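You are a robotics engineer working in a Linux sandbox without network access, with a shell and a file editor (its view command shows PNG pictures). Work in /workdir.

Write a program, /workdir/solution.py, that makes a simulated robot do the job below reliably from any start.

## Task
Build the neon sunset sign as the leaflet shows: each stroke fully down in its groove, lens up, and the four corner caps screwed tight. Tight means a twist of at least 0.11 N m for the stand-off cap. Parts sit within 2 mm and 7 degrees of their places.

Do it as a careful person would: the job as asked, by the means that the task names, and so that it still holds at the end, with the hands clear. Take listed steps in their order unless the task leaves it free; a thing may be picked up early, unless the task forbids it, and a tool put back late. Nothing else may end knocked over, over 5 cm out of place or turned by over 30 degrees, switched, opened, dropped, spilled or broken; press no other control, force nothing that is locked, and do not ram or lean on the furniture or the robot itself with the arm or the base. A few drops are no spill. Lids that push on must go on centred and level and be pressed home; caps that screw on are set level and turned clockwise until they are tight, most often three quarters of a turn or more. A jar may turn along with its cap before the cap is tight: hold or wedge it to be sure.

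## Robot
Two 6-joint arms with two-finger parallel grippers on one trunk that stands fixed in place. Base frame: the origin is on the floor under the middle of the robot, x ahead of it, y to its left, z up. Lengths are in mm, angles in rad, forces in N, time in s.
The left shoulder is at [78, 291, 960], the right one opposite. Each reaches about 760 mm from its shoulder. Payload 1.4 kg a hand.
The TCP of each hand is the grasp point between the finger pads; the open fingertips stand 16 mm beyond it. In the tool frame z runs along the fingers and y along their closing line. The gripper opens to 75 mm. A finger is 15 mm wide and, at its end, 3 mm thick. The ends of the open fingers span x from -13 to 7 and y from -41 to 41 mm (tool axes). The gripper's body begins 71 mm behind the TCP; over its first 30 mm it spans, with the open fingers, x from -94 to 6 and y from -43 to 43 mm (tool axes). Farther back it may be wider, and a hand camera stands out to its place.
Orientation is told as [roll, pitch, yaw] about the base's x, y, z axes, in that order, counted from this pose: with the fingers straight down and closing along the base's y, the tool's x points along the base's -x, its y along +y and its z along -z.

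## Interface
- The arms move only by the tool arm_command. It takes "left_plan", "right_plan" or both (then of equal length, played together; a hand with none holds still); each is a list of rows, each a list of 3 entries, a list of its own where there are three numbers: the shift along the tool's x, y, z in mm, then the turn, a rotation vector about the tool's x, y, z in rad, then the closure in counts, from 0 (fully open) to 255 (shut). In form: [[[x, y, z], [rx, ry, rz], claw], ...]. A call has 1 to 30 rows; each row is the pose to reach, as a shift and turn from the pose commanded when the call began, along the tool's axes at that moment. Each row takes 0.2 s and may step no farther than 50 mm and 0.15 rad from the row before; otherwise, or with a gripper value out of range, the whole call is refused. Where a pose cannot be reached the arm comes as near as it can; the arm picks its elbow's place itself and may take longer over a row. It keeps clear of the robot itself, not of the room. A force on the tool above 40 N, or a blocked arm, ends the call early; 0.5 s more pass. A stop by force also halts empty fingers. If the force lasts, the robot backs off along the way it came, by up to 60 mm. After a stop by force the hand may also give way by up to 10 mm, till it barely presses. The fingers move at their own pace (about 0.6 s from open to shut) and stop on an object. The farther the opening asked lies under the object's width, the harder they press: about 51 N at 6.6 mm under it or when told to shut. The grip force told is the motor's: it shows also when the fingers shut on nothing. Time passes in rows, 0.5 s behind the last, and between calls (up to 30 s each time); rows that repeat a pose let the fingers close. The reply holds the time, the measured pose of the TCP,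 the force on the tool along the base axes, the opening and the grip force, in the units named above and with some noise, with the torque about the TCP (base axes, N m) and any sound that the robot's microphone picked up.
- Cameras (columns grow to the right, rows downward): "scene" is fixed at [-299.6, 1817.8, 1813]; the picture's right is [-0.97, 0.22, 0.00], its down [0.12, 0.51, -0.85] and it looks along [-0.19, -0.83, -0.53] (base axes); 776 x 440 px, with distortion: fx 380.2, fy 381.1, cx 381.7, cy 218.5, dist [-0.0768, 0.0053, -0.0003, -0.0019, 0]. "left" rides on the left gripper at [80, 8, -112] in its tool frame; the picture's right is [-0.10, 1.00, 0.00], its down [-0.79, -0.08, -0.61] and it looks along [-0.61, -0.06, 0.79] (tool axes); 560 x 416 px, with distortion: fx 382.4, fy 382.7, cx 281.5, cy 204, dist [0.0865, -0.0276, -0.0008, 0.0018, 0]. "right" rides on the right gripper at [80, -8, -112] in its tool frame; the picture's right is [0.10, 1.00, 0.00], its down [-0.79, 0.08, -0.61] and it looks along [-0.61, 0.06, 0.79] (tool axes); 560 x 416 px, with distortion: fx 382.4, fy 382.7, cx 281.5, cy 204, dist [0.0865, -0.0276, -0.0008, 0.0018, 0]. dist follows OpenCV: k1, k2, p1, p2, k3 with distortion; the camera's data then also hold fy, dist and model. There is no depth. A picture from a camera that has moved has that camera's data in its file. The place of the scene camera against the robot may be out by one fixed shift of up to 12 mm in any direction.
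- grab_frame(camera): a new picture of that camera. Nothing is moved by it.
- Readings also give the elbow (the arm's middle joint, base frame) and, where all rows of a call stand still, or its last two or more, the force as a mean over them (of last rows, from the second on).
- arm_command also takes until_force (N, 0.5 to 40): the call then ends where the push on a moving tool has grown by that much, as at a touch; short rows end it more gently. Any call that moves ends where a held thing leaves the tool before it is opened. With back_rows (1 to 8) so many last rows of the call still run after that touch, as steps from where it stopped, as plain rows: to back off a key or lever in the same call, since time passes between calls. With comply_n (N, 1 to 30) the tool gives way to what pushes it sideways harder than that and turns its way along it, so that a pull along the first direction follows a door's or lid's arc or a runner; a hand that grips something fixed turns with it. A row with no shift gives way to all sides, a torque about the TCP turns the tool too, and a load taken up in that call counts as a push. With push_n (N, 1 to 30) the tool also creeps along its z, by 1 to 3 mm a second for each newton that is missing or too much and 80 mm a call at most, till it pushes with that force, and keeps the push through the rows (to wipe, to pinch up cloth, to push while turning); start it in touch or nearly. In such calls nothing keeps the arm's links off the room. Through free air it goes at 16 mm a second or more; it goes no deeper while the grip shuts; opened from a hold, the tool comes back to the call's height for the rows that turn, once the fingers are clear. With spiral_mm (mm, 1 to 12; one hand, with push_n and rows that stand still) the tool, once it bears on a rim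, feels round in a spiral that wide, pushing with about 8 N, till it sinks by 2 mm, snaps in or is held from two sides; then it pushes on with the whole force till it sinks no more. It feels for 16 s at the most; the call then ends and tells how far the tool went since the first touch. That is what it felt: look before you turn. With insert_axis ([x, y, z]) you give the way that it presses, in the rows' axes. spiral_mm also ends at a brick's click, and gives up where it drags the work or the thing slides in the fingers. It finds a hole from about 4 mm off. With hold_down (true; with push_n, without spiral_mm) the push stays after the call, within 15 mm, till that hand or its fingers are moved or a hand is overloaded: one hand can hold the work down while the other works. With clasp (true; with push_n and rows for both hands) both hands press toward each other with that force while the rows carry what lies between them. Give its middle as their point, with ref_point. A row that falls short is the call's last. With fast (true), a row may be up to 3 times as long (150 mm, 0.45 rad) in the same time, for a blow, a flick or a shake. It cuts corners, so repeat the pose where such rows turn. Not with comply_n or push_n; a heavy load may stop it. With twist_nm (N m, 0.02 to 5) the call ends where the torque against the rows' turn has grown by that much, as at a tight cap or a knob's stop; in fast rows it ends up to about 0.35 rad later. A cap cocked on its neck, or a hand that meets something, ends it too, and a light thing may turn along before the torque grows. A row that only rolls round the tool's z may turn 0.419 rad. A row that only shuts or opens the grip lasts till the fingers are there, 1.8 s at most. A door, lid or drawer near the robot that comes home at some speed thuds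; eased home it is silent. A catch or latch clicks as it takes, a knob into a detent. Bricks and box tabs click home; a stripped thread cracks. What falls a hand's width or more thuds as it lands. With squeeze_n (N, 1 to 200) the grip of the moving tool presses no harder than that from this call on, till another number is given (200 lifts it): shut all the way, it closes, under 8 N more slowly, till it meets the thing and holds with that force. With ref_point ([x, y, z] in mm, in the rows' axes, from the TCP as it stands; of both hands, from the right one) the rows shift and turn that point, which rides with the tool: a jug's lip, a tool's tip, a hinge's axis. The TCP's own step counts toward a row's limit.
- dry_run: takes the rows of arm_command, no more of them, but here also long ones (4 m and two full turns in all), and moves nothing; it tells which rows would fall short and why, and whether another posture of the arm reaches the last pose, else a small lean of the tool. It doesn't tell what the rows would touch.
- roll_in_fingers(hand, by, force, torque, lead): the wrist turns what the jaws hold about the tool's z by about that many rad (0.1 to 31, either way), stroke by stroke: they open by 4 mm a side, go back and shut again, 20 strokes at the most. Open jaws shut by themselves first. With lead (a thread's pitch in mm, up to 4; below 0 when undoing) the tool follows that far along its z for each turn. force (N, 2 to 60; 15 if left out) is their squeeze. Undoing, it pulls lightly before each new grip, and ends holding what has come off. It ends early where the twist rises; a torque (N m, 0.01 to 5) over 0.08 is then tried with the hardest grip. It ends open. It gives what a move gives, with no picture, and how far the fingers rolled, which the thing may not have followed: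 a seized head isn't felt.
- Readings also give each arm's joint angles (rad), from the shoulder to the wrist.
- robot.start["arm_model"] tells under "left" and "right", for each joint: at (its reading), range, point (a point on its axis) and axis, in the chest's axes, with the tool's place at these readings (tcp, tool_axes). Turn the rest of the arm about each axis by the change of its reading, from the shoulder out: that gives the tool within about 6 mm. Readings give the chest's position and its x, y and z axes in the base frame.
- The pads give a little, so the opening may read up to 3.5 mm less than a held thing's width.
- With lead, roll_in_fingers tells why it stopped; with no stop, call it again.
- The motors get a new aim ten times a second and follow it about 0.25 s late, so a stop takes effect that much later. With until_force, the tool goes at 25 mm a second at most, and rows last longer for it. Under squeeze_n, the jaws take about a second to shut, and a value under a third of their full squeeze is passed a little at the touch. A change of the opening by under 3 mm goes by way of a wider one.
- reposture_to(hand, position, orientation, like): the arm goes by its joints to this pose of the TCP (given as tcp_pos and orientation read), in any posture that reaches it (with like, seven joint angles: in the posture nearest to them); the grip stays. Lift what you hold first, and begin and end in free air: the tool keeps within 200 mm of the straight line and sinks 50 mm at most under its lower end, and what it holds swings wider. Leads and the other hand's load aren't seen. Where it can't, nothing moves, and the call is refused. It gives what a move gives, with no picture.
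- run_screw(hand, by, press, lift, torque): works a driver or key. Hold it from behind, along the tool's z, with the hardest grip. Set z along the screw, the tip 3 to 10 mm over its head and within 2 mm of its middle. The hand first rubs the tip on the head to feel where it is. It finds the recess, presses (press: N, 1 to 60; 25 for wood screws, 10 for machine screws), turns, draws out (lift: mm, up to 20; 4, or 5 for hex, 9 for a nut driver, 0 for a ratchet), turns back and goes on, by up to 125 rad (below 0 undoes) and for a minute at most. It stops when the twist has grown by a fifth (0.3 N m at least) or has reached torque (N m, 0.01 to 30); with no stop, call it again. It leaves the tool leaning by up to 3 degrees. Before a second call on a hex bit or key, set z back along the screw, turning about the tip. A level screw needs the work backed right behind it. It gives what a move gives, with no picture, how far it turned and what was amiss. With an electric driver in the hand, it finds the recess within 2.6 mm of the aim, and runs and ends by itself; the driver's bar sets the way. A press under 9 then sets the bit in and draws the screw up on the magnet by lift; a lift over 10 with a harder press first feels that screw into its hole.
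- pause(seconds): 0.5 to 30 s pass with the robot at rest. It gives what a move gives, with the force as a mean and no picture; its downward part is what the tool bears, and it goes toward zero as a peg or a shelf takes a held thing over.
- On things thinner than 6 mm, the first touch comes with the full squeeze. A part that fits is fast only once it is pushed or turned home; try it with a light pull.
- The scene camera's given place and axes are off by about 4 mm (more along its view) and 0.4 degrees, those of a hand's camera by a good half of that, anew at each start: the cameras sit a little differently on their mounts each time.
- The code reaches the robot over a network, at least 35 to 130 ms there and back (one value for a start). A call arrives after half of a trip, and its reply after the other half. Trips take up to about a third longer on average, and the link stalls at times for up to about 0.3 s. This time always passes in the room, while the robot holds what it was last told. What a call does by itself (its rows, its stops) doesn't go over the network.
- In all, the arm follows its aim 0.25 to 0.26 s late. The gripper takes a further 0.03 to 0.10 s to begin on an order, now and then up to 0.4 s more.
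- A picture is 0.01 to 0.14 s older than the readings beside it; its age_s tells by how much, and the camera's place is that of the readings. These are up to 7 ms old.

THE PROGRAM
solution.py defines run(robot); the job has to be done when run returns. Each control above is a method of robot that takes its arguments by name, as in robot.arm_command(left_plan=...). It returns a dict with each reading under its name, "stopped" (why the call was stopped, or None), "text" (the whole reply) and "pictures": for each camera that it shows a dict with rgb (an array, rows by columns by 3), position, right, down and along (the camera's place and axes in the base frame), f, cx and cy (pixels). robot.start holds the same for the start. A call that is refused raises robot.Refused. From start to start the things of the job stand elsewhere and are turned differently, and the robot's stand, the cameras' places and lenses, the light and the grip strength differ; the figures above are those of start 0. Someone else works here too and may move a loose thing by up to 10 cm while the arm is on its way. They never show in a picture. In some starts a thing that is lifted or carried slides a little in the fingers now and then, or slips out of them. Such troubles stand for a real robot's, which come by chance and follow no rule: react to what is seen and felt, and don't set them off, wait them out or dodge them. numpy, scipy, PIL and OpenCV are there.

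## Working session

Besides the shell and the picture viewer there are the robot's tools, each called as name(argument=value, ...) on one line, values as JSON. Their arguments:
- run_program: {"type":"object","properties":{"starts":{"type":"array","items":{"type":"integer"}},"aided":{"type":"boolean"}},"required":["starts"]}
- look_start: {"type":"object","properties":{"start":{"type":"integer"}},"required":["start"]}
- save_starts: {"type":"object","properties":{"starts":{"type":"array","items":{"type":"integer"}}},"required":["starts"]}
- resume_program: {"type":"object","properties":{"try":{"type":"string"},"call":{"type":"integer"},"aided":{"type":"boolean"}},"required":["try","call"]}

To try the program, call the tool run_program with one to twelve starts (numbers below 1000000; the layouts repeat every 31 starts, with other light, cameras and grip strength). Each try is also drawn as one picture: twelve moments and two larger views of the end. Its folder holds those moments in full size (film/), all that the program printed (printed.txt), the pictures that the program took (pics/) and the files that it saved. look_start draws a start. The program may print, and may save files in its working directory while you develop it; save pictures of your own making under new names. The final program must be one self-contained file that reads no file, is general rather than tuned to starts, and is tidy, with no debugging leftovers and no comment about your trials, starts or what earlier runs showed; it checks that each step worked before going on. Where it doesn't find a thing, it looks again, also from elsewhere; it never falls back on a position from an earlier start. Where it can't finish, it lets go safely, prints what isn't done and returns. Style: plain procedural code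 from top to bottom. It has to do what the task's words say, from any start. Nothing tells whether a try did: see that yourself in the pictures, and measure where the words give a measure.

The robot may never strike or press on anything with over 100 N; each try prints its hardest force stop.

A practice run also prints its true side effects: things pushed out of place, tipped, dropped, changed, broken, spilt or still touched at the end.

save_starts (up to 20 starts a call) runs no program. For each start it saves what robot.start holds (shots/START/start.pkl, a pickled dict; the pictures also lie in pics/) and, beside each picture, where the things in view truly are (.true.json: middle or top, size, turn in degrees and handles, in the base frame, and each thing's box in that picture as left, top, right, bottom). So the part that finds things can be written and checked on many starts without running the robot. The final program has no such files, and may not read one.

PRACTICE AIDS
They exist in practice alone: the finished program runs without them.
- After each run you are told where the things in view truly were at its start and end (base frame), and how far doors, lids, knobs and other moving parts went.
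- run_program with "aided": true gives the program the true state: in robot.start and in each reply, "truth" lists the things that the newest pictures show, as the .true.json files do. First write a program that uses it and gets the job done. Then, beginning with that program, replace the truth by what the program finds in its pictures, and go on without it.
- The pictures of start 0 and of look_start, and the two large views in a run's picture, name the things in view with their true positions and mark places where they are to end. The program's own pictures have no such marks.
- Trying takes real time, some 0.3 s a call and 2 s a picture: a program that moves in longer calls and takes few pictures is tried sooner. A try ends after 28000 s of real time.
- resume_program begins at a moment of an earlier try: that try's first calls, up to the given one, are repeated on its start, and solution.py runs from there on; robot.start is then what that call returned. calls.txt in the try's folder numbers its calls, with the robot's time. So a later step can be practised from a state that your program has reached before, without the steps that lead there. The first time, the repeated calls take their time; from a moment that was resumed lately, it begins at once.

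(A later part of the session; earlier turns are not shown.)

run_program(starts=[124,125,126,127,128,129,130,131,132,133,134,135], aided=true)

```text
start 124: the program ran to its end; ended at 2053 s after 1166 calls; force stops 0; side effects: none; picture: runs/036_start124/film.png
truly, at the start (base frame, mm): grooved backboard middle [498.0, -26.0, 760.0], turned -95.0 degrees; neon sun middle [485.0, 318.0, 748.0], turned 123.0 degrees; neon ray middle [432.0, 231.0, 748.0], turned -164.0 degrees; neon ray middle [346.0, 328.0, 748.0], turned -123.0 degrees; neon ray middle [341.0, -314.0, 748.0], turned 141.0 degrees; neon ray middle [396.0, -432.0, 748.0], turned 116.0 degrees; neon ray middle [322.0, -129.0, 748.0], turned -109.0 degrees; neon hull middle [475.0, -391.0, 748.0], turned -165.0 degrees; neon mainsail middle [698.0, 337.0, 748.0], turned 20.0 degrees; neon jib middle [431.0, -315.0, 748.0], turned -90.0 degrees; long neon wave middle [331.0, 227.0, 748.0], turned 41.0 degrees; long neon wave middle [654.0, -364.0, 748.0], turned 99.0 degrees; long neon wave middle [428.0, 419.0, 748.0], turned 50.0 degrees; short neon wave middle [620.0, 262.0, 748.0], turned 97.0 degrees; neon gull middle [574.0, -411.0, 748.0], turned 160.0 degrees; neon gull middle [317.0, 46.0, 748.0], turned 12.0 degrees
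truly, at the end (base frame, mm): grooved backboard middle [414.0, -19.0, 760.0], turned -90.0 degrees; neon sun middle [414.0, 47.0, 774.0], turned -91.0 degrees; neon ray middle [417.0, 115.0, 774.0], turned 71.0 degrees; neon ray middle [466.0, 46.0, 774.0], turned 179.0 degrees; neon ray middle [453.0, 89.0, 774.0], turned 36.0 degrees; neon hull middle [389.0, -112.0, 774.0], turned -90.0 degrees; neon mainsail middle [457.0, -140.0, 774.0], turned -91.0 degrees; long neon wave middle [350.0, -19.0, 774.0], turned -90.0 degrees; long neon wave middle [350.0, -119.0, 774.0], turned -90.0 degrees; long neon wave middle [351.0, 81.0, 774.0], turned -90.0 degrees; short neon wave middle [316.0, 31.0, 774.0], turned -91.0 degrees; short neon wave middle [316.0, -69.0, 774.0], turned -90.0 degrees; neon gull middle [502.0, 92.0, 774.0], turned -82.0 degrees; stand-off cap middle [310.0, -172.0, 778.0], turned 162.0 degrees; stand-off cap middle [518.0, 133.0, 778.0], turned -140.0 degrees; stand-off cap middle [516.0, -173.0, 778.0], turned -99.0 degrees
Stroke 1, the sun, is in.
Stroke 2, the ray, is in.
Stroke 3, the ray, is in.
Stroke 4, the ray, is in.
Stroke 5, the ray, is in.
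Stroke 6, the ray, is in.
Stroke 7, the hull, is in.
Stroke 8, the mainsail, is in.
Stroke 9, the jib, is in.
Stroke 10, the long wave, is in.
Stroke 11, the long wave, is in.
Stroke 12, the long wave, is in.
Stroke 13, the short wave, is in.
Stroke 14, the short wave, is in.
Stroke 15, the gull, is in.
Stroke 16, the gull, is in.
Cap 4 is tight after 4.0 turns.
Cap 3 is tight after 4.1 turns.
Cap 2 is tight after 4.0 turns.
Cap 1 is tight after 4.1 turns.
The sign is built.

start 125: the program ran to its end; ended at 363 s after 207 calls; force stops 0; side effects: sunset board on the floor; sunset board is still touched; picture: runs/036_start125/film.png
truly, at the start (base frame, mm): grooved backboard middle [481.0, 70.0, 760.0], turned -90.0 degrees; neon sun middle [645.0, 194.0, 748.0], turned 91.0 degrees; neon ray middle [603.0, 408.0, 748.0], turned 77.0 degrees; neon ray middle [517.0, 304.0, 748.0], turned 47.0 degrees; neon ray middle [562.0, -309.0, 748.0], turned 49.0 degrees; neon ray middle [604.0, -334.0, 748.0], turned -75.0 degrees; neon hull middle [603.0, -185.0, 748.0], turned 86.0 degrees; neon mainsail middle [746.0, 395.0, 748.0], turned -76.0 degrees; neon jib middle [433.0, -254.0, 748.0], turned 80.0 degrees; long neon wave middle [340.0, 332.0, 748.0], turned -147.0 degrees; long neon wave middle [304.0, -406.0, 748.0], turned -173.0 degrees; long neon wave middle [376.0, 500.0, 748.0], turned 168.0 degrees; short neon wave middle [283.0, -164.0, 748.0], turned -78.0 degrees; short neon wave middle [315.0, 224.0, 748.0], turned 43.0 degrees; neon gull middle [530.0, -144.0, 748.0], turned 174.0 degrees; neon gull middle [499.0, 469.0, 748.0], turned 170.0 degrees
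truly, at the end (base frame, mm): grooved backboard middle [259.0, 85.0, 61.0], turned -88.0 degrees; neon sun middle [574.0, 256.0, 748.0], turned -133.0 degrees; neon ray middle [603.0, 408.0, 748.0], turned 77.0 degrees; neon ray middle [517.0, 304.0, 748.0], turned 47.0 degrees; neon ray middle [519.0, -203.0, 748.0], turned -15.0 degrees; neon ray middle [562.0, -309.0, 748.0], turned 49.0 degrees; neon ray middle [604.0, -334.0, 748.0], turned -75.0 degrees; neon hull middle [603.0, -185.0, 748.0], turned 86.0 degrees; neon mainsail middle [746.0, 395.0, 748.0], turned -76.0 degrees; neon jib middle [433.0, -254.0, 748.0], turned 80.0 degrees; long neon wave middle [340.0, 332.0, 748.0], turned -147.0 degrees; long neon wave middle [304.0, -406.0, 748.0], turned -173.0 degrees; long neon wave middle [376.0, 500.0, 748.0], turned 168.0 degrees; short neon wave middle [283.0, -164.0, 748.0], turned -78.0 degrees; short neon wave middle [446.0, 414.0, 748.0], turned -18.0 degrees; neon gull middle [530.0, -144.0, 748.0], turned 174.0 degrees
The sun has slipped out of the left hand.
Had to stop: RuntimeError('the board is nowhere to be seen')
Traceback (most recent call last):
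  File "solution.py", line 2863, in work
    step()
    ~~~~^^
  File "solution.py", line 2834, in build_sign
    if not build_stroke(groove):
           ~~~~~~~~~~~~^^^^^^^^
  File "solution.py", line 2586, in build_stroke
    if try_groove(hand, groove):
       ~~~~~~~~~~^^^^^^^^^^^^^^
  File "solution.py", line 2549, in try_groove
    if not hover(hand, lambda: led_in(way, (-3, 0, 12))):
           ~~~~~^^^^^^^^^^^^^^^^^^^^^^^^^^^^^^^^^^^^^^^^
  File "solution.py", line 2284, in hover
    raise RuntimeError('the board is nowhere to be seen')
RuntimeError: the board is nowhere to be seen
Not done: stroke 1 (sun), stroke 2 (ray), stroke 3 (ray), stroke 4 (ray), stroke 5 (ray), stroke 6 (ray), stroke 7 (hull), stroke 8 (mainsail), stroke 9 (jib), stroke 10 (long wave), stroke 11 (long wave), stroke 12 (long wave), stroke 13 (short wave), stroke 14 (short wave), stroke 15 (gull), stroke 16 (gull), cap 1, cap 2, cap 3, cap 4

start 126: the program ran to its end; ended at 2069 s after 1116 calls; force stops 0; side effects: none; picture: runs/036_start126/film.png
truly, at the start (base frame, mm): grooved backboard middle [480.0, -7.0, 760.0], turned -92.0 degrees; neon sun middle [314.0, 185.0, 748.0], turned -86.0 degrees; neon ray middle [435.0, 376.0, 748.0], turned 179.0 degrees; neon ray middle [232.0, 35.0, 748.0], turned 64.0 degrees; neon ray middle [539.0, -296.0, 748.0], turned 102.0 degrees; neon ray middle [353.0, -337.0, 748.0], turned 99.0 degrees; neon ray middle [686.0, -319.0, 748.0], turned -156.0 degrees; neon hull middle [558.0, -360.0, 748.0], turned 4.0 degrees; neon jib middle [276.0, -67.0, 748.0], turned -13.0 degrees; long neon wave middle [606.0, 289.0, 748.0], turned -169.0 degrees; long neon wave middle [446.0, -320.0, 748.0], turned 166.0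 degrees; long neon wave middle [335.0, 424.0, 748.0], turned -41.0 degrees; short neon wave middle [361.0, -408.0, 748.0], turned 26.0 degrees; neon gull middle [308.0, -278.0, 748.0], turned 22.0 degrees; neon gull middle [577.0, 216.0, 748.0], turned -58.0 degrees; stand-off cap middle [413.0, 201.0, 747.0], turned -164.0 degrees
truly, at the end (base frame, mm): grooved backboard middle [387.0, 21.0, 760.0], turned -96.0 degrees; neon sun middle [394.0, 87.0, 774.0], turned 84.0 degrees; neon ray middle [446.0, 82.0, 774.0], turned 174.0 degrees; neon ray middle [428.0, 41.0, 774.0], turned 138.0 degrees; neon ray middle [389.0, 19.0, 774.0], turned -78.0 degrees; neon hull middle [353.0, -69.0, 774.0], turned -96.0 degrees; neon mainsail middle [417.0, -103.0, 774.0], turned -96.0 degrees; neon jib middle [418.0, -41.0, 774.0], turned -96.0 degrees; long neon wave middle [313.0, -71.0, 774.0], turned 84.0 degrees; long neon wave middle [323.0, 28.0, 774.0], turned -96.0 degrees; neon gull middle [471.0, 5.0, 774.0], turned -106.0 degrees; neon gull middle [486.0, 123.0, 774.0], turned -88.0 degrees; stand-off cap middle [474.0, -142.0, 778.0], turned -109.0 degrees; folded teal t-shirt middle [422.0, 647.0, 771.0], turned -89.0 degrees; folded teal t-shirt middle [414.0, 639.0, 750.0], turned -91.0 degrees
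The sun has slipped out of the left hand.
Stroke 1, the sun, is in.
Stroke 2, the ray, is in.
Stroke 3, the ray, is in.
Stroke 4, the ray, is in.
Stroke 5, the ray, is in.
Stroke 6, the ray, is in.
Stroke 7, the hull, is in.
Stroke 8, the mainsail, is in.
Stroke 9, the jib, is in.
Stroke 10, the long wave, is in.
Stroke 11, the long wave, is in.
Stroke 12, the long wave, is in.
Stroke 13, the short wave, is in.
Stroke 14, the short wave, is in.
Stroke 15, the gull, is in.
Stroke 16, the gull, is in.
Cap 3 is tight after 4.0 turns.
Cap 4 is tight after 4.0 turns.
Cap 1 is tight after 4.0 turns.
Cap 2 is tight after 4.0 turns.
The sign is built.

start 127: the program ran to its end; ended at 2231 s after 1229 calls; force stops 0; side effects: none; picture: runs/036_start127/film.png
truly, at the start (base frame, mm): grooved backboard middle [480.0, -60.0, 760.0], turned -90.0 degrees; neon sun middle [536.0, 348.0, 748.0], turned -64.0 degrees; neon ray middle [416.0, 265.0, 748.0], turned -117.0 degrees; neon ray middle [437.0, 215.0, 748.0], turned -128.0 degrees; neon ray middle [621.0, -264.0, 748.0], turned -121.0 degrees; neon ray middle [278.0, -158.0, 748.0], turned -169.0 degrees; neon ray middle [437.0, -445.0, 748.0], turned 25.0 degrees; neon hull middle [686.0, -393.0, 748.0], turned 57.0 degrees; neon mainsail middle [593.0, 229.0, 748.0], turned 13.0 degrees; neon jib middle [575.0, -380.0, 748.0], turned -105.0 degrees; long neon wave middle [336.0, 269.0, 748.0], turned -149.0 degrees; long neon wave middle [422.0, -314.0, 748.0], turned -2.0 degrees; long neon wave middle [295.0, 181.0, 748.0], turned -108.0 degrees; short neon wave middle [430.0, -269.0, 748.0], turned 179.0 degrees; short neon wave middle [681.0, 265.0, 748.0], turned -171.0 degrees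; neon gull middle [345.0, -446.0, 748.0], turned -128.0 degrees
truly, at the end (base frame, mm): grooved backboard middle [398.0, -32.0, 760.0], turned -94.0 degrees; neon sun middle [402.0, 34.0, 774.0], turned 85.0 degrees; neon ray middle [454.0, 30.0, 774.0], turned 176.0 degrees; neon ray middle [444.0, 73.0, 774.0], turned -148.0 degrees; neon ray middle [410.0, 102.0, 774.0], turned -112.0 degrees; neon ray middle [438.0, -11.0, 774.0], turned -40.0 degrees; neon hull middle [366.0, -122.0, 774.0], turned -94.0 degrees; long neon wave middle [326.0, -127.0, 774.0], turned 86.0 degrees; long neon wave middle [341.0, 72.0, 774.0], turned 86.0 degrees; long neon wave middle [334.0, -28.0, 774.0], turned -94.0 degrees; short neon wave middle [304.0, 25.0, 774.0], turned 86.0 degrees; short neon wave middle [296.0, -75.0, 774.0], turned 86.0 degrees; neon gull middle [493.0, 73.0, 774.0], turned -86.0 degrees; stand-off cap middle [512.0, 113.0, 778.0], turned 37.0 degrees; stand-off cap middle [284.0, -177.0, 778.0], turned 153.0 degrees; stand-off cap middle [489.0, -192.0, 778.0], turned -70.0 degrees
The sun would not go in; taking it afresh.
The sun has slipped out of the left hand.
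Stroke 1, the sun, is in.
Stroke 2, the ray, is in.
Stroke 3, the ray, is in.
Stroke 4, the ray, is in.
Stroke 5, the ray, is in.
Stroke 6, the ray, is in.
Stroke 7, the hull, is in.
Stroke 8, the mainsail, is in.
Stroke 9, the jib, is in.
Stroke 10, the long wave, is in.
Stroke 11, the long wave, is in.
Stroke 12, the long wave, is in.
The short wave would not go in; taking it afresh.
Stroke 13, the short wave, is in.
Stroke 14, the short wave, is in.
Stroke 15, the gull, is in.
Stroke 16, the gull, is in.
Cap 4 is tight after 4.1 turns.
Cap 3 is tight after 4.1 turns.
Cap 2 is tight after 4.0 turns.
Cap 1 is tight after 4.0 turns.
The sign is built.

start 128: the program ran to its end; ended at 1842 s after 1028 calls; force stops 0; side effects: none; picture: runs/036_start128/film.png
truly, at the start (base frame, mm): grooved backboard middle [418.0, -94.0, 760.0], turned -86.0 degrees; neon sun middle [446.0, 398.0, 748.0], turned -13.0 degrees; neon ray middle [264.0, 267.0, 748.0], turned 170.0 degrees; neon ray middle [485.0, -344.0, 748.0], turned -113.0 degrees; neon ray middle [617.0, -290.0, 748.0], turned 28.0 degrees; neon hull middle [450.0, -456.0, 748.0], turned -162.0 degrees; neon mainsail middle [662.0, 373.0, 748.0], turned -41.0 degrees; neon jib middle [639.0, -349.0, 748.0], turned 88.0 degrees; long neon wave middle [348.0, 186.0, 748.0], turned -172.0 degrees; long neon wave middle [601.0, 160.0, 748.0], turned -62.0 degrees; short neon wave middle [273.0, 415.0, 748.0], turned 69.0 degrees; neon gull middle [588.0, -444.0, 748.0], turned 95.0 degrees; neon gull middle [595.0, -173.0, 748.0], turned -32.0 degrees; stand-off cap middle [234.0, -147.0, 747.0], turned -123.0 degrees; stand-off cap middle [282.0, 123.0, 747.0], turned -139.0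 degrees; stand-off cap middle [370.0, -307.0, 747.0], turned -27.0 degrees
truly, at the end (base frame, mm): 
The sun has slipped out of the left hand.
The sun is not seen where it was.
Stroke 1, the sun, is in.
Stroke 2, the ray, is in.
Stroke 3, the ray, is in.
Stroke 4, the ray, is in.
Stroke 5, the ray, is in.
Stroke 6, the ray, is in.
Stroke 7, the hull, is in.
Stroke 8, the mainsail, is in.
Stroke 9, the jib, is in.
Stroke 10, the long wave, is in.
Stroke 11, the long wave, is in.
Stroke 12, the long wave, is in.
Stroke 13, the short wave, is in.
Stroke 14, the short wave, is in.
Stroke 15, the gull, is in.
Stroke 16, the gull, is in.
Cap 4 is tight after 4.1 turns.
Cap 3 is tight after 4.1 turns.
Cap 2 is tight after 4.0 turns.
Cap 1 is tight after 4.0 turns.
The sign is built.

start 129: the program ran to its end; ended at 1976 s after 1083 calls; force stops 0; side effects: none; picture: runs/036_start129/film.png
truly, at the start (base frame, mm): grooved backboard middle [396.0, -61.0, 760.0], turned -93.0 degrees; neon sun middle [669.0, 370.0, 748.0], turned 130.0 degrees; neon ray middle [332.0, 148.0, 748.0], turned 14.0 degrees; neon ray middle [603.0, 20.0, 748.0], turned -175.0 degrees; neon ray middle [444.0, -412.0, 748.0], turned 71.0 degrees; neon ray middle [561.0, -213.0, 748.0], turned -44.0 degrees; neon ray middle [343.0, -388.0, 748.0], turned -53.0 degrees; neon hull middle [678.0, -336.0, 748.0], turned 5.0 degrees; neon mainsail middle [630.0, 231.0, 748.0], turned -143.0 degrees; neon jib middle [381.0, -292.0, 748.0], turned -162.0 degrees; long neon wave middle [271.0, 243.0, 748.0], turned 10.0 degrees; long neon wave middle [264.0, -403.0, 748.0], turned 111.0 degrees; long neon wave middle [400.0, 299.0, 748.0], turned 53.0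 degrees; short neon wave middle [286.0, -300.0, 748.0], turned -35.0 degrees; short neon wave middle [532.0, 408.0, 748.0], turned -54.0 degrees; neon gull middle [526.0, -270.0, 748.0], turned -169.0 degrees
truly, at the end (base frame, mm): grooved backboard middle [396.0, -61.0, 760.0], turned -95.0 degrees; neon sun middle [402.0, 5.0, 774.0], turned -95.0 degrees; neon ray middle [409.0, 73.0, 774.0], turned -113.0 degrees; neon ray middle [443.0, 44.0, 774.0], turned -149.0 degrees; neon ray middle [454.0, 1.0, 774.0], turned -4.0 degrees; neon ray middle [436.0, -40.0, 774.0], turned -41.0 degrees; neon hull middle [364.0, -151.0, 774.0], turned -95.0 degrees; neon mainsail middle [429.0, -185.0, 774.0], turned -95.0 degrees; long neon wave middle [324.0, -155.0, 774.0], turned 85.0 degrees; long neon wave middle [333.0, -56.0, 774.0], turned -94.0 degrees; long neon wave middle [341.0, 44.0, 774.0], turned -94.0 degrees; short neon wave middle [295.0, -102.0, 774.0], turned 85.0 degrees; short neon wave middle [303.0, -3.0, 774.0], turned -95.0 degrees; neon gull middle [493.0, 43.0, 774.0], turned -87.0 degrees; neon gull middle [481.0, -76.0, 774.0], turned -105.0 degrees; stand-off cap middle [306.0, 100.0, 778.0], turned -138.0 degrees
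Stroke 1, the sun, is in.
Stroke 2, the ray, is in.
The ray is not seen where it was.
The fallen ray is not seen where it was.
Setting a fallen ray upright.
Stroke 3, the ray, is in.
Stroke 4, the ray, is in.
Stroke 5, the ray, is in.
Stroke 6, the ray, is in.
Stroke 7, the hull, is in.
Stroke 8, the mainsail, is in.
Stroke 9, the jib, is in.
Stroke 10, the long wave, is in.
Stroke 11, the long wave, is in.
Stroke 12, the long wave, is in.
Stroke 13, the short wave, is in.
Stroke 14, the short wave, is in.
Stroke 15, the gull, is in.
Stroke 16, the gull, is in.
Cap 3 is tight after 4.0 turns.
Cap 4 is tight after 4.0 turns.
Cap 1 is tight after 4.1 turns.
Cap 2 is tight after 4.1 turns.
The sign is built.

start 130: the program ran to its end; ended at 2120 s after 1148 calls; force stops 0; side effects: none; picture: runs/036_start130/film.png
truly, at the start (base frame, mm): grooved backboard middle [524.0, -106.0, 760.0], turned -88.0 degrees; neon sun middle [374.0, 198.0, 748.0], turned -103.0 degrees; neon ray middle [525.0, 314.0, 748.0], turned 89.0 degrees; neon ray middle [305.0, 34.0, 748.0], turned -105.0 degrees; neon ray middle [627.0, -341.0, 748.0], turned -178.0 degrees; neon ray middle [300.0, -396.0, 748.0], turned -90.0 degrees; neon ray middle [742.0, -322.0, 748.0], turned 14.0 degrees; neon hull middle [741.0, -452.0, 748.0], turned 152.0 degrees; neon mainsail middle [627.0, 240.0, 748.0], turned 62.0 degrees; neon jib middle [383.0, -337.0, 748.0], turned 140.0 degrees; long neon wave middle [344.0, -30.0, 748.0], turned 93.0 degrees; long neon wave middle [560.0, -495.0, 748.0], turned -134.0 degrees; long neon wave middle [352.0, 313.0, 748.0], turned 12.0 degrees; short neon wave middle [357.0, -461.0, 748.0], turned 79.0 degrees; neon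 gull middle [452.0, -344.0, 748.0], turned 90.0 degrees; neon gull middle [473.0, 155.0, 748.0], turned -122.0 degrees
truly, at the end (base frame, mm): grooved backboard middle [420.0, -106.0, 760.0], turned -81.0 degrees; neon ray middle [441.0, 7.0, 774.0], turned 46.0 degrees; neon ray middle [454.0, -77.0, 774.0], turned 154.0 degrees; neon ray middle [461.0, -32.0, 774.0], turned 10.0 degrees; neon hull middle [411.0, -202.0, 774.0], turned -81.0 degrees; neon mainsail middle [482.0, -218.0, 774.0], turned -81.0 degrees; neon jib middle [467.0, -158.0, 774.0], turned -81.0 degrees; long neon wave middle [374.0, -215.0, 774.0], turned -81.0 degrees; short neon wave middle [332.0, -171.0, 774.0], turned 99.0 degrees; neon gull middle [506.0, -100.0, 774.0], turned -91.0 degrees; neon gull middle [489.0, 19.0, 774.0], turned -72.0 degrees; stand-off cap middle [497.0, 62.0, 778.0], turned -155.0 degrees; stand-off cap middle [547.0, -240.0, 778.0], turned -126.0 degrees; stand-off cap middle [344.0, -274.0, 778.0], turned 35.0 degrees; folded teal t-shirt middle [472.0, 547.0, 771.0], turned -89.0 degrees; folded teal t-shirt middle [464.0, 539.0, 750.0], turned -91.0 degrees
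Stroke 1, the sun, is in.
Stroke 2, the ray, is in.
Stroke 3, the ray, is in.
Stroke 4, the ray, is in.
Stroke 5, the ray, is in.
Stroke 6, the ray, is in.
Stroke 7, the hull, is in.
Stroke 8, the mainsail, is in.
Stroke 9, the jib, is in.
Stroke 10, the long wave, is in.
Stroke 11, the long wave, is in.
Stroke 12, the long wave, is in.
Stroke 13, the short wave, is in.
Stroke 14, the short wave, is in.
Stroke 15, the gull, is in.
Stroke 16, the gull, is in.
Cap 4 is tight after 4.1 turns.
Cap 3 is tight after 4.0 turns.
Cap 2 is tight after 4.1 turns.
Cap 1 is tight after 4.1 turns.
The sign is built.

start 131: the program ran to its end; ended at 1984 s after 1135 calls; force stops 0; side effects: none; picture: runs/036_start131/film.png
truly, at the start (base frame, mm): grooved backboard middle [480.0, -60.0, 760.0], turned -90.0 degrees; neon sun middle [529.0, 299.0, 748.0], turned 60.0 degrees; neon ray middle [395.0, 384.0, 748.0], turned -79.0 degrees; neon ray middle [622.0, 218.0, 748.0], turned -153.0 degrees; neon ray middle [285.0, -90.0, 748.0], turned -23.0 degrees; neon ray middle [370.0, -468.0, 748.0], turned -12.0 degrees; neon ray middle [374.0, -379.0, 748.0], turned 5.0 degrees; neon hull middle [733.0, -421.0, 748.0], turned 19.0 degrees; neon mainsail middle [692.0, 307.0, 748.0], turned -27.0 degrees; neon jib middle [462.0, -289.0, 748.0], turned -1.0 degrees; long neon wave middle [410.0, 187.0, 748.0], turned 11.0 degrees; long neon wave middle [345.0, -318.0, 748.0], turned 119.0 degrees; long neon wave middle [461.0, 369.0, 748.0], turned 92.0 degrees; short neon wave middle [292.0, -427.0, 748.0], turned -36.0 degrees; short neon wave middle [462.0, 253.0, 748.0], turned -87.0 degrees; neon gull middle [703.0, -333.0, 748.0], turned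 1.0 degrees
truly, at the end (base frame, mm): grooved backboard middle [429.0, -43.0, 760.0], turned -80.0 degrees; neon sun middle [417.0, 22.0, 774.0], turned -80.0 degrees; neon ray middle [407.0, 90.0, 774.0], turned 81.0 degrees; neon ray middle [448.0, 71.0, 774.0], turned 46.0 degrees; neon ray middle [468.0, 31.0, 774.0], turned 10.0 degrees; neon ray middle [462.0, -13.0, 774.0], turned -26.0 degrees; neon hull middle [420.0, -139.0, 774.0], turned -80.0 degrees; neon mainsail middle [492.0, -154.0, 774.0], turned -80.0 degrees; neon jib middle [475.0, -94.0, 774.0], turned -80.0 degrees; long neon wave middle [365.0, -54.0, 774.0], turned -80.0 degrees; long neon wave middle [383.0, -152.0, 774.0], turned 100.0 degrees; long neon wave middle [348.0, 45.0, 774.0], turned 100.0 degrees; short neon wave middle [341.0, -109.0, 774.0], turned 100.0 degrees; short neon wave middle [323.0, -11.0, 774.0], turned -80.0 degrees; neon gull middle [703.0, -333.0, 748.0], turned 1.0 degrees; neon gull middle [495.0, 82.0, 774.0], turned -71.0 degrees
Stroke 1, the sun, is in.
Stroke 2, the ray, is in.
Stroke 3, the ray, is in.
Stroke 4, the ray, is in.
Stroke 5, the ray, is in.
Stroke 6, the ray, is in.
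Stroke 7, the hull, is in.
Stroke 8, the mainsail, is in.
Stroke 9, the jib, is in.
Stroke 10, the long wave, is in.
Stroke 11, the long wave, is in.
Stroke 12, the long wave, is in.
Stroke 13, the short wave, is in.
Stroke 14, the short wave, is in.
Stroke 15, the gull, is in.
Cap 4 is tight after 4.0 turns.
Cap 3 is tight after 4.0 turns.
Cap 2 is tight after 4.0 turns.
Cap 1 is tight after 4.0 turns.
Not done: stroke 16 (gull)

start 132: the program ran to its end; ended at 2340 s after 1348 calls; force stops 0; side effects: none; picture: runs/036_start132/film.png
truly, at the start (base frame, mm): grooved backboard middle [530.0, -160.0, 760.0], turned -90.0 degrees; neon sun middle [465.0, 201.0, 748.0], turned -20.0 degrees; neon ray middle [685.0, 144.0, 748.0], turned 1.0 degrees; neon ray middle [407.0, 48.0, 748.0], turned -37.0 degrees; neon ray middle [555.0, -537.0, 748.0], turned 157.0 degrees; neon ray middle [457.0, -548.0, 748.0], turned 175.0 degrees; neon hull middle [735.0, -501.0, 748.0], turned 100.0 degrees; neon mainsail middle [638.0, 80.0, 748.0], turned -175.0 degrees; neon jib middle [644.0, -489.0, 748.0], turned -92.0 degrees; long neon wave middle [449.0, 281.0, 748.0], turned -164.0 degrees; long neon wave middle [356.0, -503.0, 748.0], turned -103.0 degrees; long neon wave middle [682.0, 292.0, 748.0], turned -4.0 degrees; short neon wave middle [510.0, -407.0, 748.0], turned 13.0 degrees; short neon wave middle [355.0, 250.0, 748.0], turned 123.0 degrees; neon gull middle [343.0, -578.0, 748.0], turned 7.0 degrees; neon gull middle [413.0, 102.0, 748.0], turned 29.0 degrees
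truly, at the end (base frame, mm): grooved backboard middle [440.0, -38.0, 760.0], turned -91.0 degrees; neon sun middle [440.0, 27.0, 774.0], turned -91.0 degrees; neon ray middle [479.0, -15.0, 774.0], turned 143.0 degrees; neon ray middle [479.0, 70.0, 774.0], turned -145.0 degrees; neon ray middle [493.0, 28.0, 774.0], turned 0.0 degrees; neon hull middle [414.0, -131.0, 774.0], turned -91.0 degrees; neon mainsail middle [481.0, -159.0, 774.0], turned -90.0 degrees; neon jib middle [476.0, -97.0, 774.0], turned -90.0 degrees; long neon wave middle [375.0, -138.0, 774.0], turned -90.0 degrees; neon gull middle [525.0, -47.0, 774.0], turned -100.0 degrees; neon gull middle [529.0, 72.0, 774.0], turned -83.0 degrees; stand-off cap middle [544.0, 114.0, 778.0], turned 167.0 degrees; stand-off cap middle [335.0, -190.0, 778.0], turned -12.0 degrees; stand-off cap middle [541.0, -192.0, 778.0], turned 103.0 degrees; folded teal t-shirt middle [522.0, 497.0, 771.0], turned -89.0 degrees; folded teal t-shirt middle [514.0, 489.0, 750.0], turned -91.0 degrees
The cap is not seen where it was.
Stroke 1, the sun, is in.
Stroke 2, the ray, is in.
Stroke 3, the ray, is in.
Stroke 4, the ray, is in.
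Stroke 5, the ray, is in.
Stroke 6, the ray, is in.
Stroke 7, the hull, is in.
Stroke 8, the mainsail, is in.
Stroke 9, the jib, is in.
Stroke 10, the long wave, is in.
Stroke 11, the long wave, is in.
Stroke 12, the long wave, is in.
Stroke 13, the short wave, is in.
Stroke 14, the short wave, is in.
Stroke 15, the gull, is in.
Stroke 16, the gull, is in.
Cap 4 is tight after 4.0 turns.
Cap 3 is tight after 4.0 turns.
Cap 2 is tight after 4.1 turns.
Cap 1 is tight after 4.1 turns.
The sign is built.

start 133: the program ran to its end; ended at 2089 s after 1177 calls; force stops 0; side effects: none; picture: runs/036_start133/film.png
truly, at the start (base frame, mm): grooved backboard middle [473.0, 42.0, 760.0], turned -83.0 degrees; neon sun middle [425.0, 482.0, 748.0], turned 171.0 degrees; neon ray middle [449.0, 316.0, 748.0], turned 142.0 degrees; neon ray middle [561.0, 253.0, 748.0], turned -6.0 degrees; neon ray middle [415.0, -242.0, 748.0], turned 138.0 degrees; neon hull middle [499.0, -289.0, 748.0], turned 54.0 degrees; neon mainsail middle [513.0, 341.0, 748.0], turned 4.0 degrees; neon jib middle [361.0, -307.0, 748.0], turned -82.0 degrees; long neon wave middle [302.0, 311.0, 748.0], turned -127.0 degrees; long neon wave middle [633.0, -262.0, 748.0], turned -162.0 degrees; long neon wave middle [621.0, 395.0, 748.0], turned 99.0 degrees; short neon wave middle [282.0, -199.0, 748.0], turned 127.0 degrees; neon gull middle [383.0, -381.0, 748.0], turned -150.0 degrees; neon gull middle [293.0, 381.0, 748.0], turned 0.0 degrees; stand-off cap middle [396.0, 264.0, 747.0], turned -118.0 degrees; stand-off cap middle [295.0, 57.0, 747.0], turned 72.0 degrees
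truly, at the end (base frame, mm): grooved backboard middle [431.0, 36.0, 760.0], turned -96.0 degrees; neon ray middle [490.0, 96.0, 774.0], turned -5.0 degrees; neon ray middle [472.0, 55.0, 774.0], turned 138.0 degrees; neon hull middle [396.0, -53.0, 774.0], turned -96.0 degrees; neon mainsail middle [460.0, -88.0, 774.0], turned -96.0 degrees; neon jib middle [461.0, -26.0, 774.0], turned -96.0 degrees; long neon wave middle [378.0, 143.0, 774.0], turned 84.0 degrees; short neon wave middle [339.0, 97.0, 774.0], turned 83.0 degrees; neon gull middle [515.0, 18.0, 774.0], turned -106.0 degrees; neon gull middle [530.0, 137.0, 774.0], turned -88.0 degrees; stand-off cap middle [516.0, -127.0, 778.0], turned 162.0 degrees; folded teal t-shirt middle [422.0, 697.0, 771.0], turned -89.0 degrees; folded teal t-shirt middle [414.0, 689.0, 750.0], turned -91.0 degrees
Stroke 1, the sun, is in.
Stroke 2, the ray, is in.
The ray is not seen where it was.
Stroke 3, the ray, is in.
Stroke 4, the ray, is in.
Stroke 5, the ray, is in.
Stroke 6, the ray, is in.
Stroke 7, the hull, is in.
Stroke 8, the mainsail, is in.
Stroke 9, the jib, is in.
Stroke 10, the long wave, is in.
Stroke 11, the long wave, is in.
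Stroke 12, the long wave, is in.
Stroke 13, the short wave, is in.
Stroke 14, the short wave, is in.
Stroke 15, the gull, is in.
The gull is not seen where it was.
Stroke 16, the gull, is in.
The cap is not seen where it was.
Cap 3 is tight after 4.2 turns.
Cap 4 is tight after 4.1 turns.
Cap 1 is tight after 4.0 turns.
Cap 2 is tight after 4.1 turns.
The sign is built.

start 134: the program ran to its end; ended at 2033 s after 1115 calls; force stops 0; side effects: none; picture: runs/036_start134/film.png
truly, at the start (base frame, mm): grooved backboard middle [492.0, -20.0, 760.0], turned -85.0 degrees; neon sun middle [436.0, 254.0, 748.0], turned -87.0 degrees; neon ray middle [419.0, 329.0, 748.0], turned 18.0 degrees; neon ray middle [526.0, 327.0, 748.0], turned -45.0 degrees; neon ray middle [372.0, -233.0, 748.0], turned 83.0 degrees; neon ray middle [617.0, -236.0, 748.0], turned 176.0 degrees; neon hull middle [595.0, -387.0, 748.0], turned 128.0 degrees; neon mainsail middle [590.0, 235.0, 748.0], turned 5.0 degrees; neon jib middle [543.0, -266.0, 748.0], turned 76.0 degrees; long neon wave middle [303.0, 428.0, 748.0], turned -5.0 degrees; long neon wave middle [393.0, -432.0, 748.0], turned 21.0 degrees; long neon wave middle [666.0, 369.0, 748.0], turned 3.0 degrees; short neon wave middle [327.0, -286.0, 748.0], turned -116.0 degrees; short neon wave middle [364.0, 203.0, 748.0], turned -159.0 degrees; neon gull middle [428.0, -251.0, 748.0], turned -105.0 degrees; neon gull middle [458.0, 404.0, 748.0], turned -153.0 degrees
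truly, at the end (base frame, mm): grooved backboard middle [402.0, -5.0, 760.0], turned -88.0 degrees; neon ray middle [437.0, 104.0, 774.0], turned 38.0 degrees; neon ray middle [452.0, 62.0, 774.0], turned -178.0 degrees; neon ray middle [439.0, 20.0, 774.0], turned -34.0 degrees; neon hull middle [381.0, -99.0, 774.0], turned -88.0 degrees; neon mainsail middle [449.0, -124.0, 774.0], turned -88.0 degrees; neon jib middle [441.0, -62.0, 774.0], turned -88.0 degrees; long neon wave middle [339.0, -7.0, 774.0], turned -88.0 degrees; long neon wave middle [342.0, -108.0, 774.0], turned -88.0 degrees; short neon wave middle [306.0, -58.0, 774.0], turned -88.0 degrees; neon gull middle [488.0, -10.0, 774.0], turned -97.0 degrees; neon gull middle [486.0, 110.0, 774.0], turned -80.0 degrees; stand-off cap middle [500.0, 152.0, 778.0], turned -130.0 degrees; folded teal t-shirt middle [472.0, 647.0, 771.0], turned -89.0 degrees; folded teal t-shirt middle [464.0, 639.0, 750.0], turned -91.0 degrees
Stroke 1, the sun, is in.
Stroke 2, the ray, is in.
Stroke 3, the ray, is in.
Stroke 4, the ray, is in.
Stroke 5, the ray, is in.
Stroke 6, the ray, is in.
Stroke 7, the hull, is in.
The mainsail would not go in; taking it afresh.
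Stroke 8, the mainsail, is in.
Stroke 9, the jib, is in.
Stroke 10, the long wave, is in.
Stroke 11, the long wave, is in.
Stroke 12, the long wave, is in.
Stroke 13, the short wave, is in.
Stroke 14, the short wave, is in.
Stroke 15, the gull, is in.
Stroke 16, the gull, is in.
Cap 4 is tight after 4.0 turns.
Cap 3 is tight after 4.1 turns.
Cap 2 is tight after 4.1 turns.
Cap 1 is tight after 4.0 turns.
The sign is built.

start 135: the program ran to its end; ended at 2167 s after 1184 calls; force stops 0; side effects: none; picture: runs/036_start135/film.png
truly, at the start (base frame, mm): grooved backboard middle [601.0, 8.0, 760.0], turned 87.0 degrees; neon sun middle [524.0, 511.0, 748.0], turned -171.0 degrees; neon ray middle [359.0, 365.0, 748.0], turned 146.0 degrees; neon ray middle [413.0, 164.0, 748.0], turned -174.0 degrees; neon ray middle [693.0, -331.0, 748.0], turned -29.0 degrees; neon ray middle [367.0, -38.0, 748.0], turned -49.0 degrees; neon ray middle [375.0, -281.0, 748.0], turned 12.0 degrees; neon hull middle [521.0, -291.0, 748.0], turned -24.0 degrees; neon mainsail middle [625.0, 364.0, 748.0], turned -177.0 degrees; neon jib middle [377.0, -208.0, 748.0], turned 8.0 degrees; long neon wave middle [628.0, -230.0, 748.0], turned 86.0 degrees; long neon wave middle [432.0, 421.0, 748.0], turned 163.0 degrees; short neon wave middle [472.0, -211.0, 748.0], turned 2.0 degrees; neon gull middle [371.0, -133.0, 748.0], turned 168.0 degrees; neon gull middle [426.0, 252.0, 748.0], turned -57.0 degrees; stand-off cap middle [379.0, 63.0, 747.0], turned -112.0 degrees
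truly, at the end (base frame, mm): grooved backboard middle [429.0, 90.0, 760.0], turned 84.0 degrees; neon hull middle [464.0, 180.0, 774.0], turned 84.0 degrees; neon mainsail middle [399.0, 215.0, 774.0], turned 84.0 degrees; neon jib middle [399.0, 152.0, 774.0], turned 84.0 degrees; long neon wave middle [483.0, -16.0, 774.0], turned -96.0 degrees; long neon wave middle [503.0, 183.0, 774.0], turned 84.0 degrees; long neon wave middle [493.0, 83.0, 774.0], turned 84.0 degrees; short neon wave middle [532.0, 130.0, 774.0], turned -96.0 degrees; short neon wave middle [522.0, 30.0, 774.0], turned 84.0 degrees; stand-off cap middle [548.0, 232.0, 778.0], turned 65.0 degrees
The gull is not seen where it was.
Stroke 1, the sun, is in.
Stroke 2, the ray, is in.
Stroke 3, the ray, is in.
Stroke 4, the ray, is in.
Stroke 5, the ray, is in.
Stroke 6, the ray, is in.
Stroke 7, the hull, is in.
Stroke 8, the mainsail, is in.
Stroke 9, the jib, is in.
Stroke 10, the long wave, is in.
Stroke 11, the long wave, is in.
Stroke 12, the long wave, is in.
Stroke 13, the short wave, is in.
Stroke 14, the short wave, is in.
Stroke 15, the gull, is in.
Stroke 16, the gull, is in.
Cap 2 is tight after 4.1 turns.
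Cap 1 is tight after 4.0 turns.
Cap 4 is tight after 4.0 turns.
Cap 3 is tight after 4.1 turns.
The sign is built.
```

```bash
cd /workdir/runs; grep -v "settle\|calm" 036_start125/log.txt | sed -n '/ARRANGE/,$p' | cut -c1-230 | head -90
```

```text
[140 c85 v34] ARRANGE [478.68, 54.88] -92.52 [388.68, 69.88] -92.52
[140 c85 v34] AWAY short wave [319.09, 213.83] [460.0, 400.0]
[146 c87 v35]   refit short wave [1.16, 2.12, 0.32] 0.66 63 0.93 0.36
[148 c89 v36]   refit short wave [0.32, 0.02, 0.16] -0.08 55 0.95 0.34
[151 c91 v36] closed 7.3 49.6 level 740.49 miss [-0.76, 0.31, 0.45]
[151 c92 v37]   grip ([0.2, 0.1, 0.0], 0.97, 0.37) ([0.4, 0.1, 0.0], 0.9, 0.34)
[151 c92 v37]   shown 0.95 None 
[155 c94 v38]   grip ([0.3, -0.1, 0.0], 0.97, 0.43) ([0.5, -0.0, -0.0], 0.97, 0.28)
[155 c94 v38]   shown 0.83 0.95 
[157 c95 v38] DOWN short wave [-2.03, 0.6, -1.01]
[162 c98 v38] AWAY cap [303.04, 127.8] [460.0, 328.0]
[167 c100 v39]   refit cap [2.2, 0.45, -0.15] 0.0 37 0.92 0.4
[169 c102 v40]   refit cap [0.29, -0.04, 0.19] -0.0 18 0.45 0.91
[172 c104 v40] closed 21.8 50.6 level 740.04 miss [-0.22, 0.53, -0.46]
[172 c105 v41]   grip ([0.1, 0.0, 0.0], 0.44, 0.92) ([2.3, 0.0, 0.3], 0.29, 1.13)
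[172 c105 v41]   shown 0.64 None 
[176 c107 v42]   grip ([0.2, -0.1, 0.0], 0.57, 0.8) ([2.2, -0.1, 0.2], 0.38, 1.03)
[176 c107 v42]   shown 0.61 0.64 
[178 c108 v42] DOWN cap [-0.66, -0.47, -0.7]
[182 c111 v42] AWAY cap [289.08, -109.49] [484.0, -320.0]
[192 c114 v43]   refit cap [0.17, 0.48, -0.08] -0.0 40 1.0 0.29
[194 c116 v44]   refit cap [0.24, 0.06, 0.05] 0.0 25 0.62 0.73
[197 c118 v44] closed 21.6 50.4 level 739.97 miss [1.46, 1.21, 0.88]
[197 c119 v45]   grip ([0.3, 0.0, 0.0], 0.7, 0.77) ([0.4, -0.0, 0.0], 0.67, 0.66)
[197 c119 v45]   shown 0.74 None 
[203 c122 v46]   grip ([0.4, 0.1, 0.0], 0.78, 0.6) ([0.6, 0.1, 0.1], 0.84, 0.4)
[203 c122 v46]   shown 0.72 0.74 
[205 c123 v46] DOWN cap [-2.44, 0.65, -0.67]
[210 c126 v46] PULL 0 left [-73.98, 12.33, 0.0] tilt 0
[218 c129 v47]   board [0.43, 0.28, 0.36] [-0.07, 0.0, 0.08] 192 0.95
[225 c132 v47]   pulled 5.1 [-79.6, 12.9, 0.51] [5.4, -1.4, 1.4]
[225 c132 v47]   foreseen [422.44, 84.33] -83.62
[235 c138 v48]   locate (640, 0.98, [424.6, 85.3, 769.8], -83.5, 0.0) [([427.0, 99.0], -81.0)]
[235 c138 v48] PULL 1 right [-60.65, 0.05, 0.0] tilt 0
[244 c141 v49]   board [1.37, 1.31, 0.18] [0.08, -0.1, 0.14] 265 0.93
[250 c144 v49]   pulled 5.4 [-63.7, 5.49, 0.07] [4.6, 3.6, 2.3]
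[250 c144 v49]   foreseen [385.29, 75.92] -92.34
[260 c150 v50]   locate (577, 0.96, [388.2, 77.8, 769.7], -92.0, 0.0) [([390.0, 87.0], -90.0)]
[260 c150 v50] GROOVE 0 sun
[260 c150 v50] PLAN sun ('left', 4.3, [649.0, 170.0, 740.0], 'tilt', 35, 'skew', 0, [580.0, 184.0])
[273 c154 v51]   refit sun [-1.33, 0.95, 0.19] 0.04 78 0.93 0.39
[276 c157 v52]   refit sun [0.47, 0.56, -0.05] 0.34 89 0.86 0.41
[280 c160 v52] closed 7.0 50.0 level 740.15 miss [-1.66, 1.48, -1.53]
[280 c161 v53]   grip ([0.5, -0.4, 0.0], 0.48, 0.95) ([0.8, -0.4, -0.1], 0.58, 0.82)
[280 c161 v53]   shown 0.97 None 
[283 c162 v53] TEXT stopped in row 9 (left hand): the held thing left the tool; the commanded pose is now the measured one
[283 c162 v53] STOPPED stopped in row 9 (left hand): the held thing left the tool; the commanded pose is now the measured one
[283 c162 v53] DROPPED sun [608.55, 155.47, 755.0] 0.2
[286 c164 v53] SEARCH sun [608.55, 155.47, 755.0]
[292 c169 v54]   take_in sun [('sun', [528.0, 150.0, 740.0], 0.78)]
[292 c169 v54] PLAN sun ('left', 2.2, [528.0, 150.0, 740.0], 'tilt', 8, 'skew', 0, '')
[297 c172 v55]   refit sun [1.15, -2.74, 0.23] -10.06 69 0.65 0.72
[301 c175 v56]   refit sun [0.21, -1.87, 0.22] -3.08 51 0.57 0.82
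[307 c180 v56] closed 7.8 49.6 level 740.45 miss [0.67, 1.14, -0.45]
[307 c181 v57]   grip ([-0.3, -0.3, -0.0], 0.11, 1.39) ([-1.5, -0.0, -0.2], 0.33, 1.08)
[307 c181 v57]   shown 0.55 None 
[307 c181 v57] WAY 0 -92 -1 9 14 1.23
[314 c184 v57] TEXT heard: thud
[314 c185 v58]   grip ([-0.2, -0.1, -0.0], 0.21, 1.29) ([0.3, -0.0, 0.5], 0.42, 0.99)
[314 c185 v58]   shown 0.7 0.55 
[317 c187 v59]   locate None [([259.0, 84.0], -88.0)]
[320 c189 v60]   locate None [([259.0, 84.0], -88.0)]
[329 c193 v61]   locate None [([259.0, 85.0], -88.0)]
[338 c196 v62]   locate None [([259.0, 85.0], -88.0)]
[349 c200 v63]   grip ([0.0, -0.2, 0.0], 0.12, 1.37) ([-0.5, -0.1, 0.2], 0.45, 0.94)
[349 c200 v63]   shown 0.75 0.55 
[351 c201 v63] DOWN sun [-1.59, 0.05, 0.84]
```

```bash
cd /workdir/runs; grep "things" 036_start131/log.txt | cut -c1-1200; grep -v "settle\|calm" 036_start131/log.txt | sed -n '/GROOVE 15/,/DOUBTFUL/p' | cut -c1-250 | head -40
```

```text
[116 c79 v33] things [('cap', [279.0, -212.0], 0.85, 5), ('cap', [282.0, -325.0], 0.83, 4), ('cap', [301.0, 25.0], 0.84, 7), ('cap', [312.0, -169.0], 0.81, 6), ('gull', [595.0, 161.0], 0.81, 8), ('hull', [734.0, -429.0], 0.79, 2), ('jib', [465.0, -294.0], 0.94, 8), ('long wave', [346.0, -322.0], 0.72, 4), ('long wave', [416.0, 181.0], 0.71, 7), ('long wave', [471.0, 367.0], 0.7, 3), ('mainsail', [702.0, 303.0], 0.63, 3), ('ray', [290.0, -92.0], 0.92, 8), ('ray', [369.0, -473.0], 0.94, 4), ('ray', [374.0, -384.0], 0.94, 2), ('ray', [404.0, 381.0], 0.94, 3), ('ray', [630.0, 214.0], 0.93, 7), ('short wave', [293.0, -428.0], 0.87, 3), ('short wave', [472.0, 249.0], 0.86, 5), ('sun', [540.0, 294.0], 0.87, 8)]
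[1014 c569 v138] GROOVE 15 gull
[1014 c569 v138] SEARCH gull [436.73, -48.67, 770.62]
[1024 c573 v139]   take_in gull [('cap', [411.0, 303.0, 740.0], 0.58), ('fallen cap', [452.0, 35.0, 770.0], 0.33)]
[1029 c575 v140]   take_in gull [('cap', [530.0, -321.0, 740.0], 0.58)]
[1039 c579 v141]   take_in gull []
[1048 c582 v142]   take_in gull [('gull', [699.0, 124.0, 740.0], 0.36), ('fallen cap', [470.0, -115.0, 770.0], 0.71)]
[1054 c585 v143]   locate (446, 0.88, [436.1, -48.9, 771.2], -79.9, 0.3) [([431.0, -44.0], -79.0)]
[1058 c588 v144]   take_in gull [('fallen cap', [482.0, -151.0, 770.0], 0.34), ('fallen cap', [482.0, -151.0, 770.0], 0.34), ('fallen cap', [452.0, 29.0, 770.0], 0.4), ('fallen cap', [452.0, 29.0, 770.0], 0.4), ('fallen cap', [503.0, 111.0, 770.0], 0
[1062 c590 v145]   take_in gull [('cap', [281.0, -208.0, 740.0], 0.82)]
[1064 c592 v146]   take_in gull []
[1067 c594 v147]   take_in gull []
[1069 c596 v148]   take_in gull [('cap', [531.0, -321.0, 740.0], 0.8)]
[1071 c598 v149]   take_in gull [('cap', [531.0, -323.0, 740.0], 0.81)]
[1074 c600 v150]   take_in gull [('cap', [531.0, -322.0, 740.0], 0.64)]
[1076 c602 v151]   take_in gull [('cap', [282.0, -207.0, 740.0], 0.77), ('cap', [526.0, -318.0, 740.0], 0.6)]
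[1080 c604 v152]   take_in gull [('cap', [282.0, -325.0, 740.0], 0.77), ('cap', [280.0, -208.0, 740.0], 0.81)]
[1082 c606 v153]   take_in gull [('cap', [282.0, -325.0, 740.0], 0.77), ('cap', [280.0, -208.0, 740.0], 0.8), ('cap', [529.0, -321.0, 740.0], 0.72)]
[1088 c609 v154]   take_in gull [('cap', [281.0, -207.0, 740.0], 0.57)]
[1090 c611 v155]   take_in gull []
[1092 c613 v156]   take_in gull []
[1095 c615 v157]   take_in gull [('cap', [413.0, 305.0, 740.0], 0.82)]
[1097 c617 v158]   take_in gull [('cap', [413.0, 302.0, 740.0], 0.85)]
[1101 c619 v159]   take_in gull [('cap', [413.0, 304.0, 740.0], 0.83)]
[1103 c621 v160]   take_in gull [('cap', [281.0, -204.0, 740.0], 0.45)]
[1106 c623 v161]   take_in gull []
[1109 c625 v162]   take_in gull []
[1112 c627 v163]   take_in gull []
[1112 c627 v163] FAILED 15
[1119 c630 v164]   board [-0.63, 0.08, 0.96] [-0.26, 0.1, -0.0] 320 0.9
[1119 c630 v164]   offset 0 0.26 (100, 0.9) ('neon sun', [418.0, 20.0, 774.0], -79.0, 0, [766.0, 781.0])
[1119 c630 v164]   board [0.03, 0.03, 0.0] [-0.07, 0.04, -0.03] 335 0.84
[1119 c630 v164]   offset 1 0.43 (21, 0.95) ('neon ray', [408.0, 88.0, 774.0], 82.0, 0, [766.0, 781.0])
[1119 c630 v164]   board [-0.04, 0.0, 0.11] [-0.08, 0.04, -0.02] 308 0.8
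[1119 c630 v164]   offset 2 0.42 (40, 0.85) ('neon ray', [449.0, 70.0, 774.0], 47.0, 0, [766.0, 781.0])
[1119 c630 v164]   board [0.06, 0.01, -0.28] [0.11, 0.03, 0.02] 339 0.88
[1119 c630 v164]   offset 4 0.16 (46, 0.98) ('neon ray', [464.0, -14.0, 774.0], -25.0, 0, [766.0, 781.0])
[1119 c630 v164]   board [-0.14, 0.01, 0.2] [0.01, 0.08, -0.02] 328 0.85
[1119 c630 v164]   offset 5 0.68 (47, 1.0) ('neon ray', [434.0, -46.0, 774.0], 119.0, 0, [766.0, 781.0])
[1119 c630 v164]   board [0.05, 0.01, 0.06] [-0.08, 0.01, 0.01] 343 0.86
[1119 c630 v164]   offset 9 1.12 (18, 0.95) ('long neon wave', [349.0, 42.0, 774.0], 101.0, 0, [766.0, 781.0])
```

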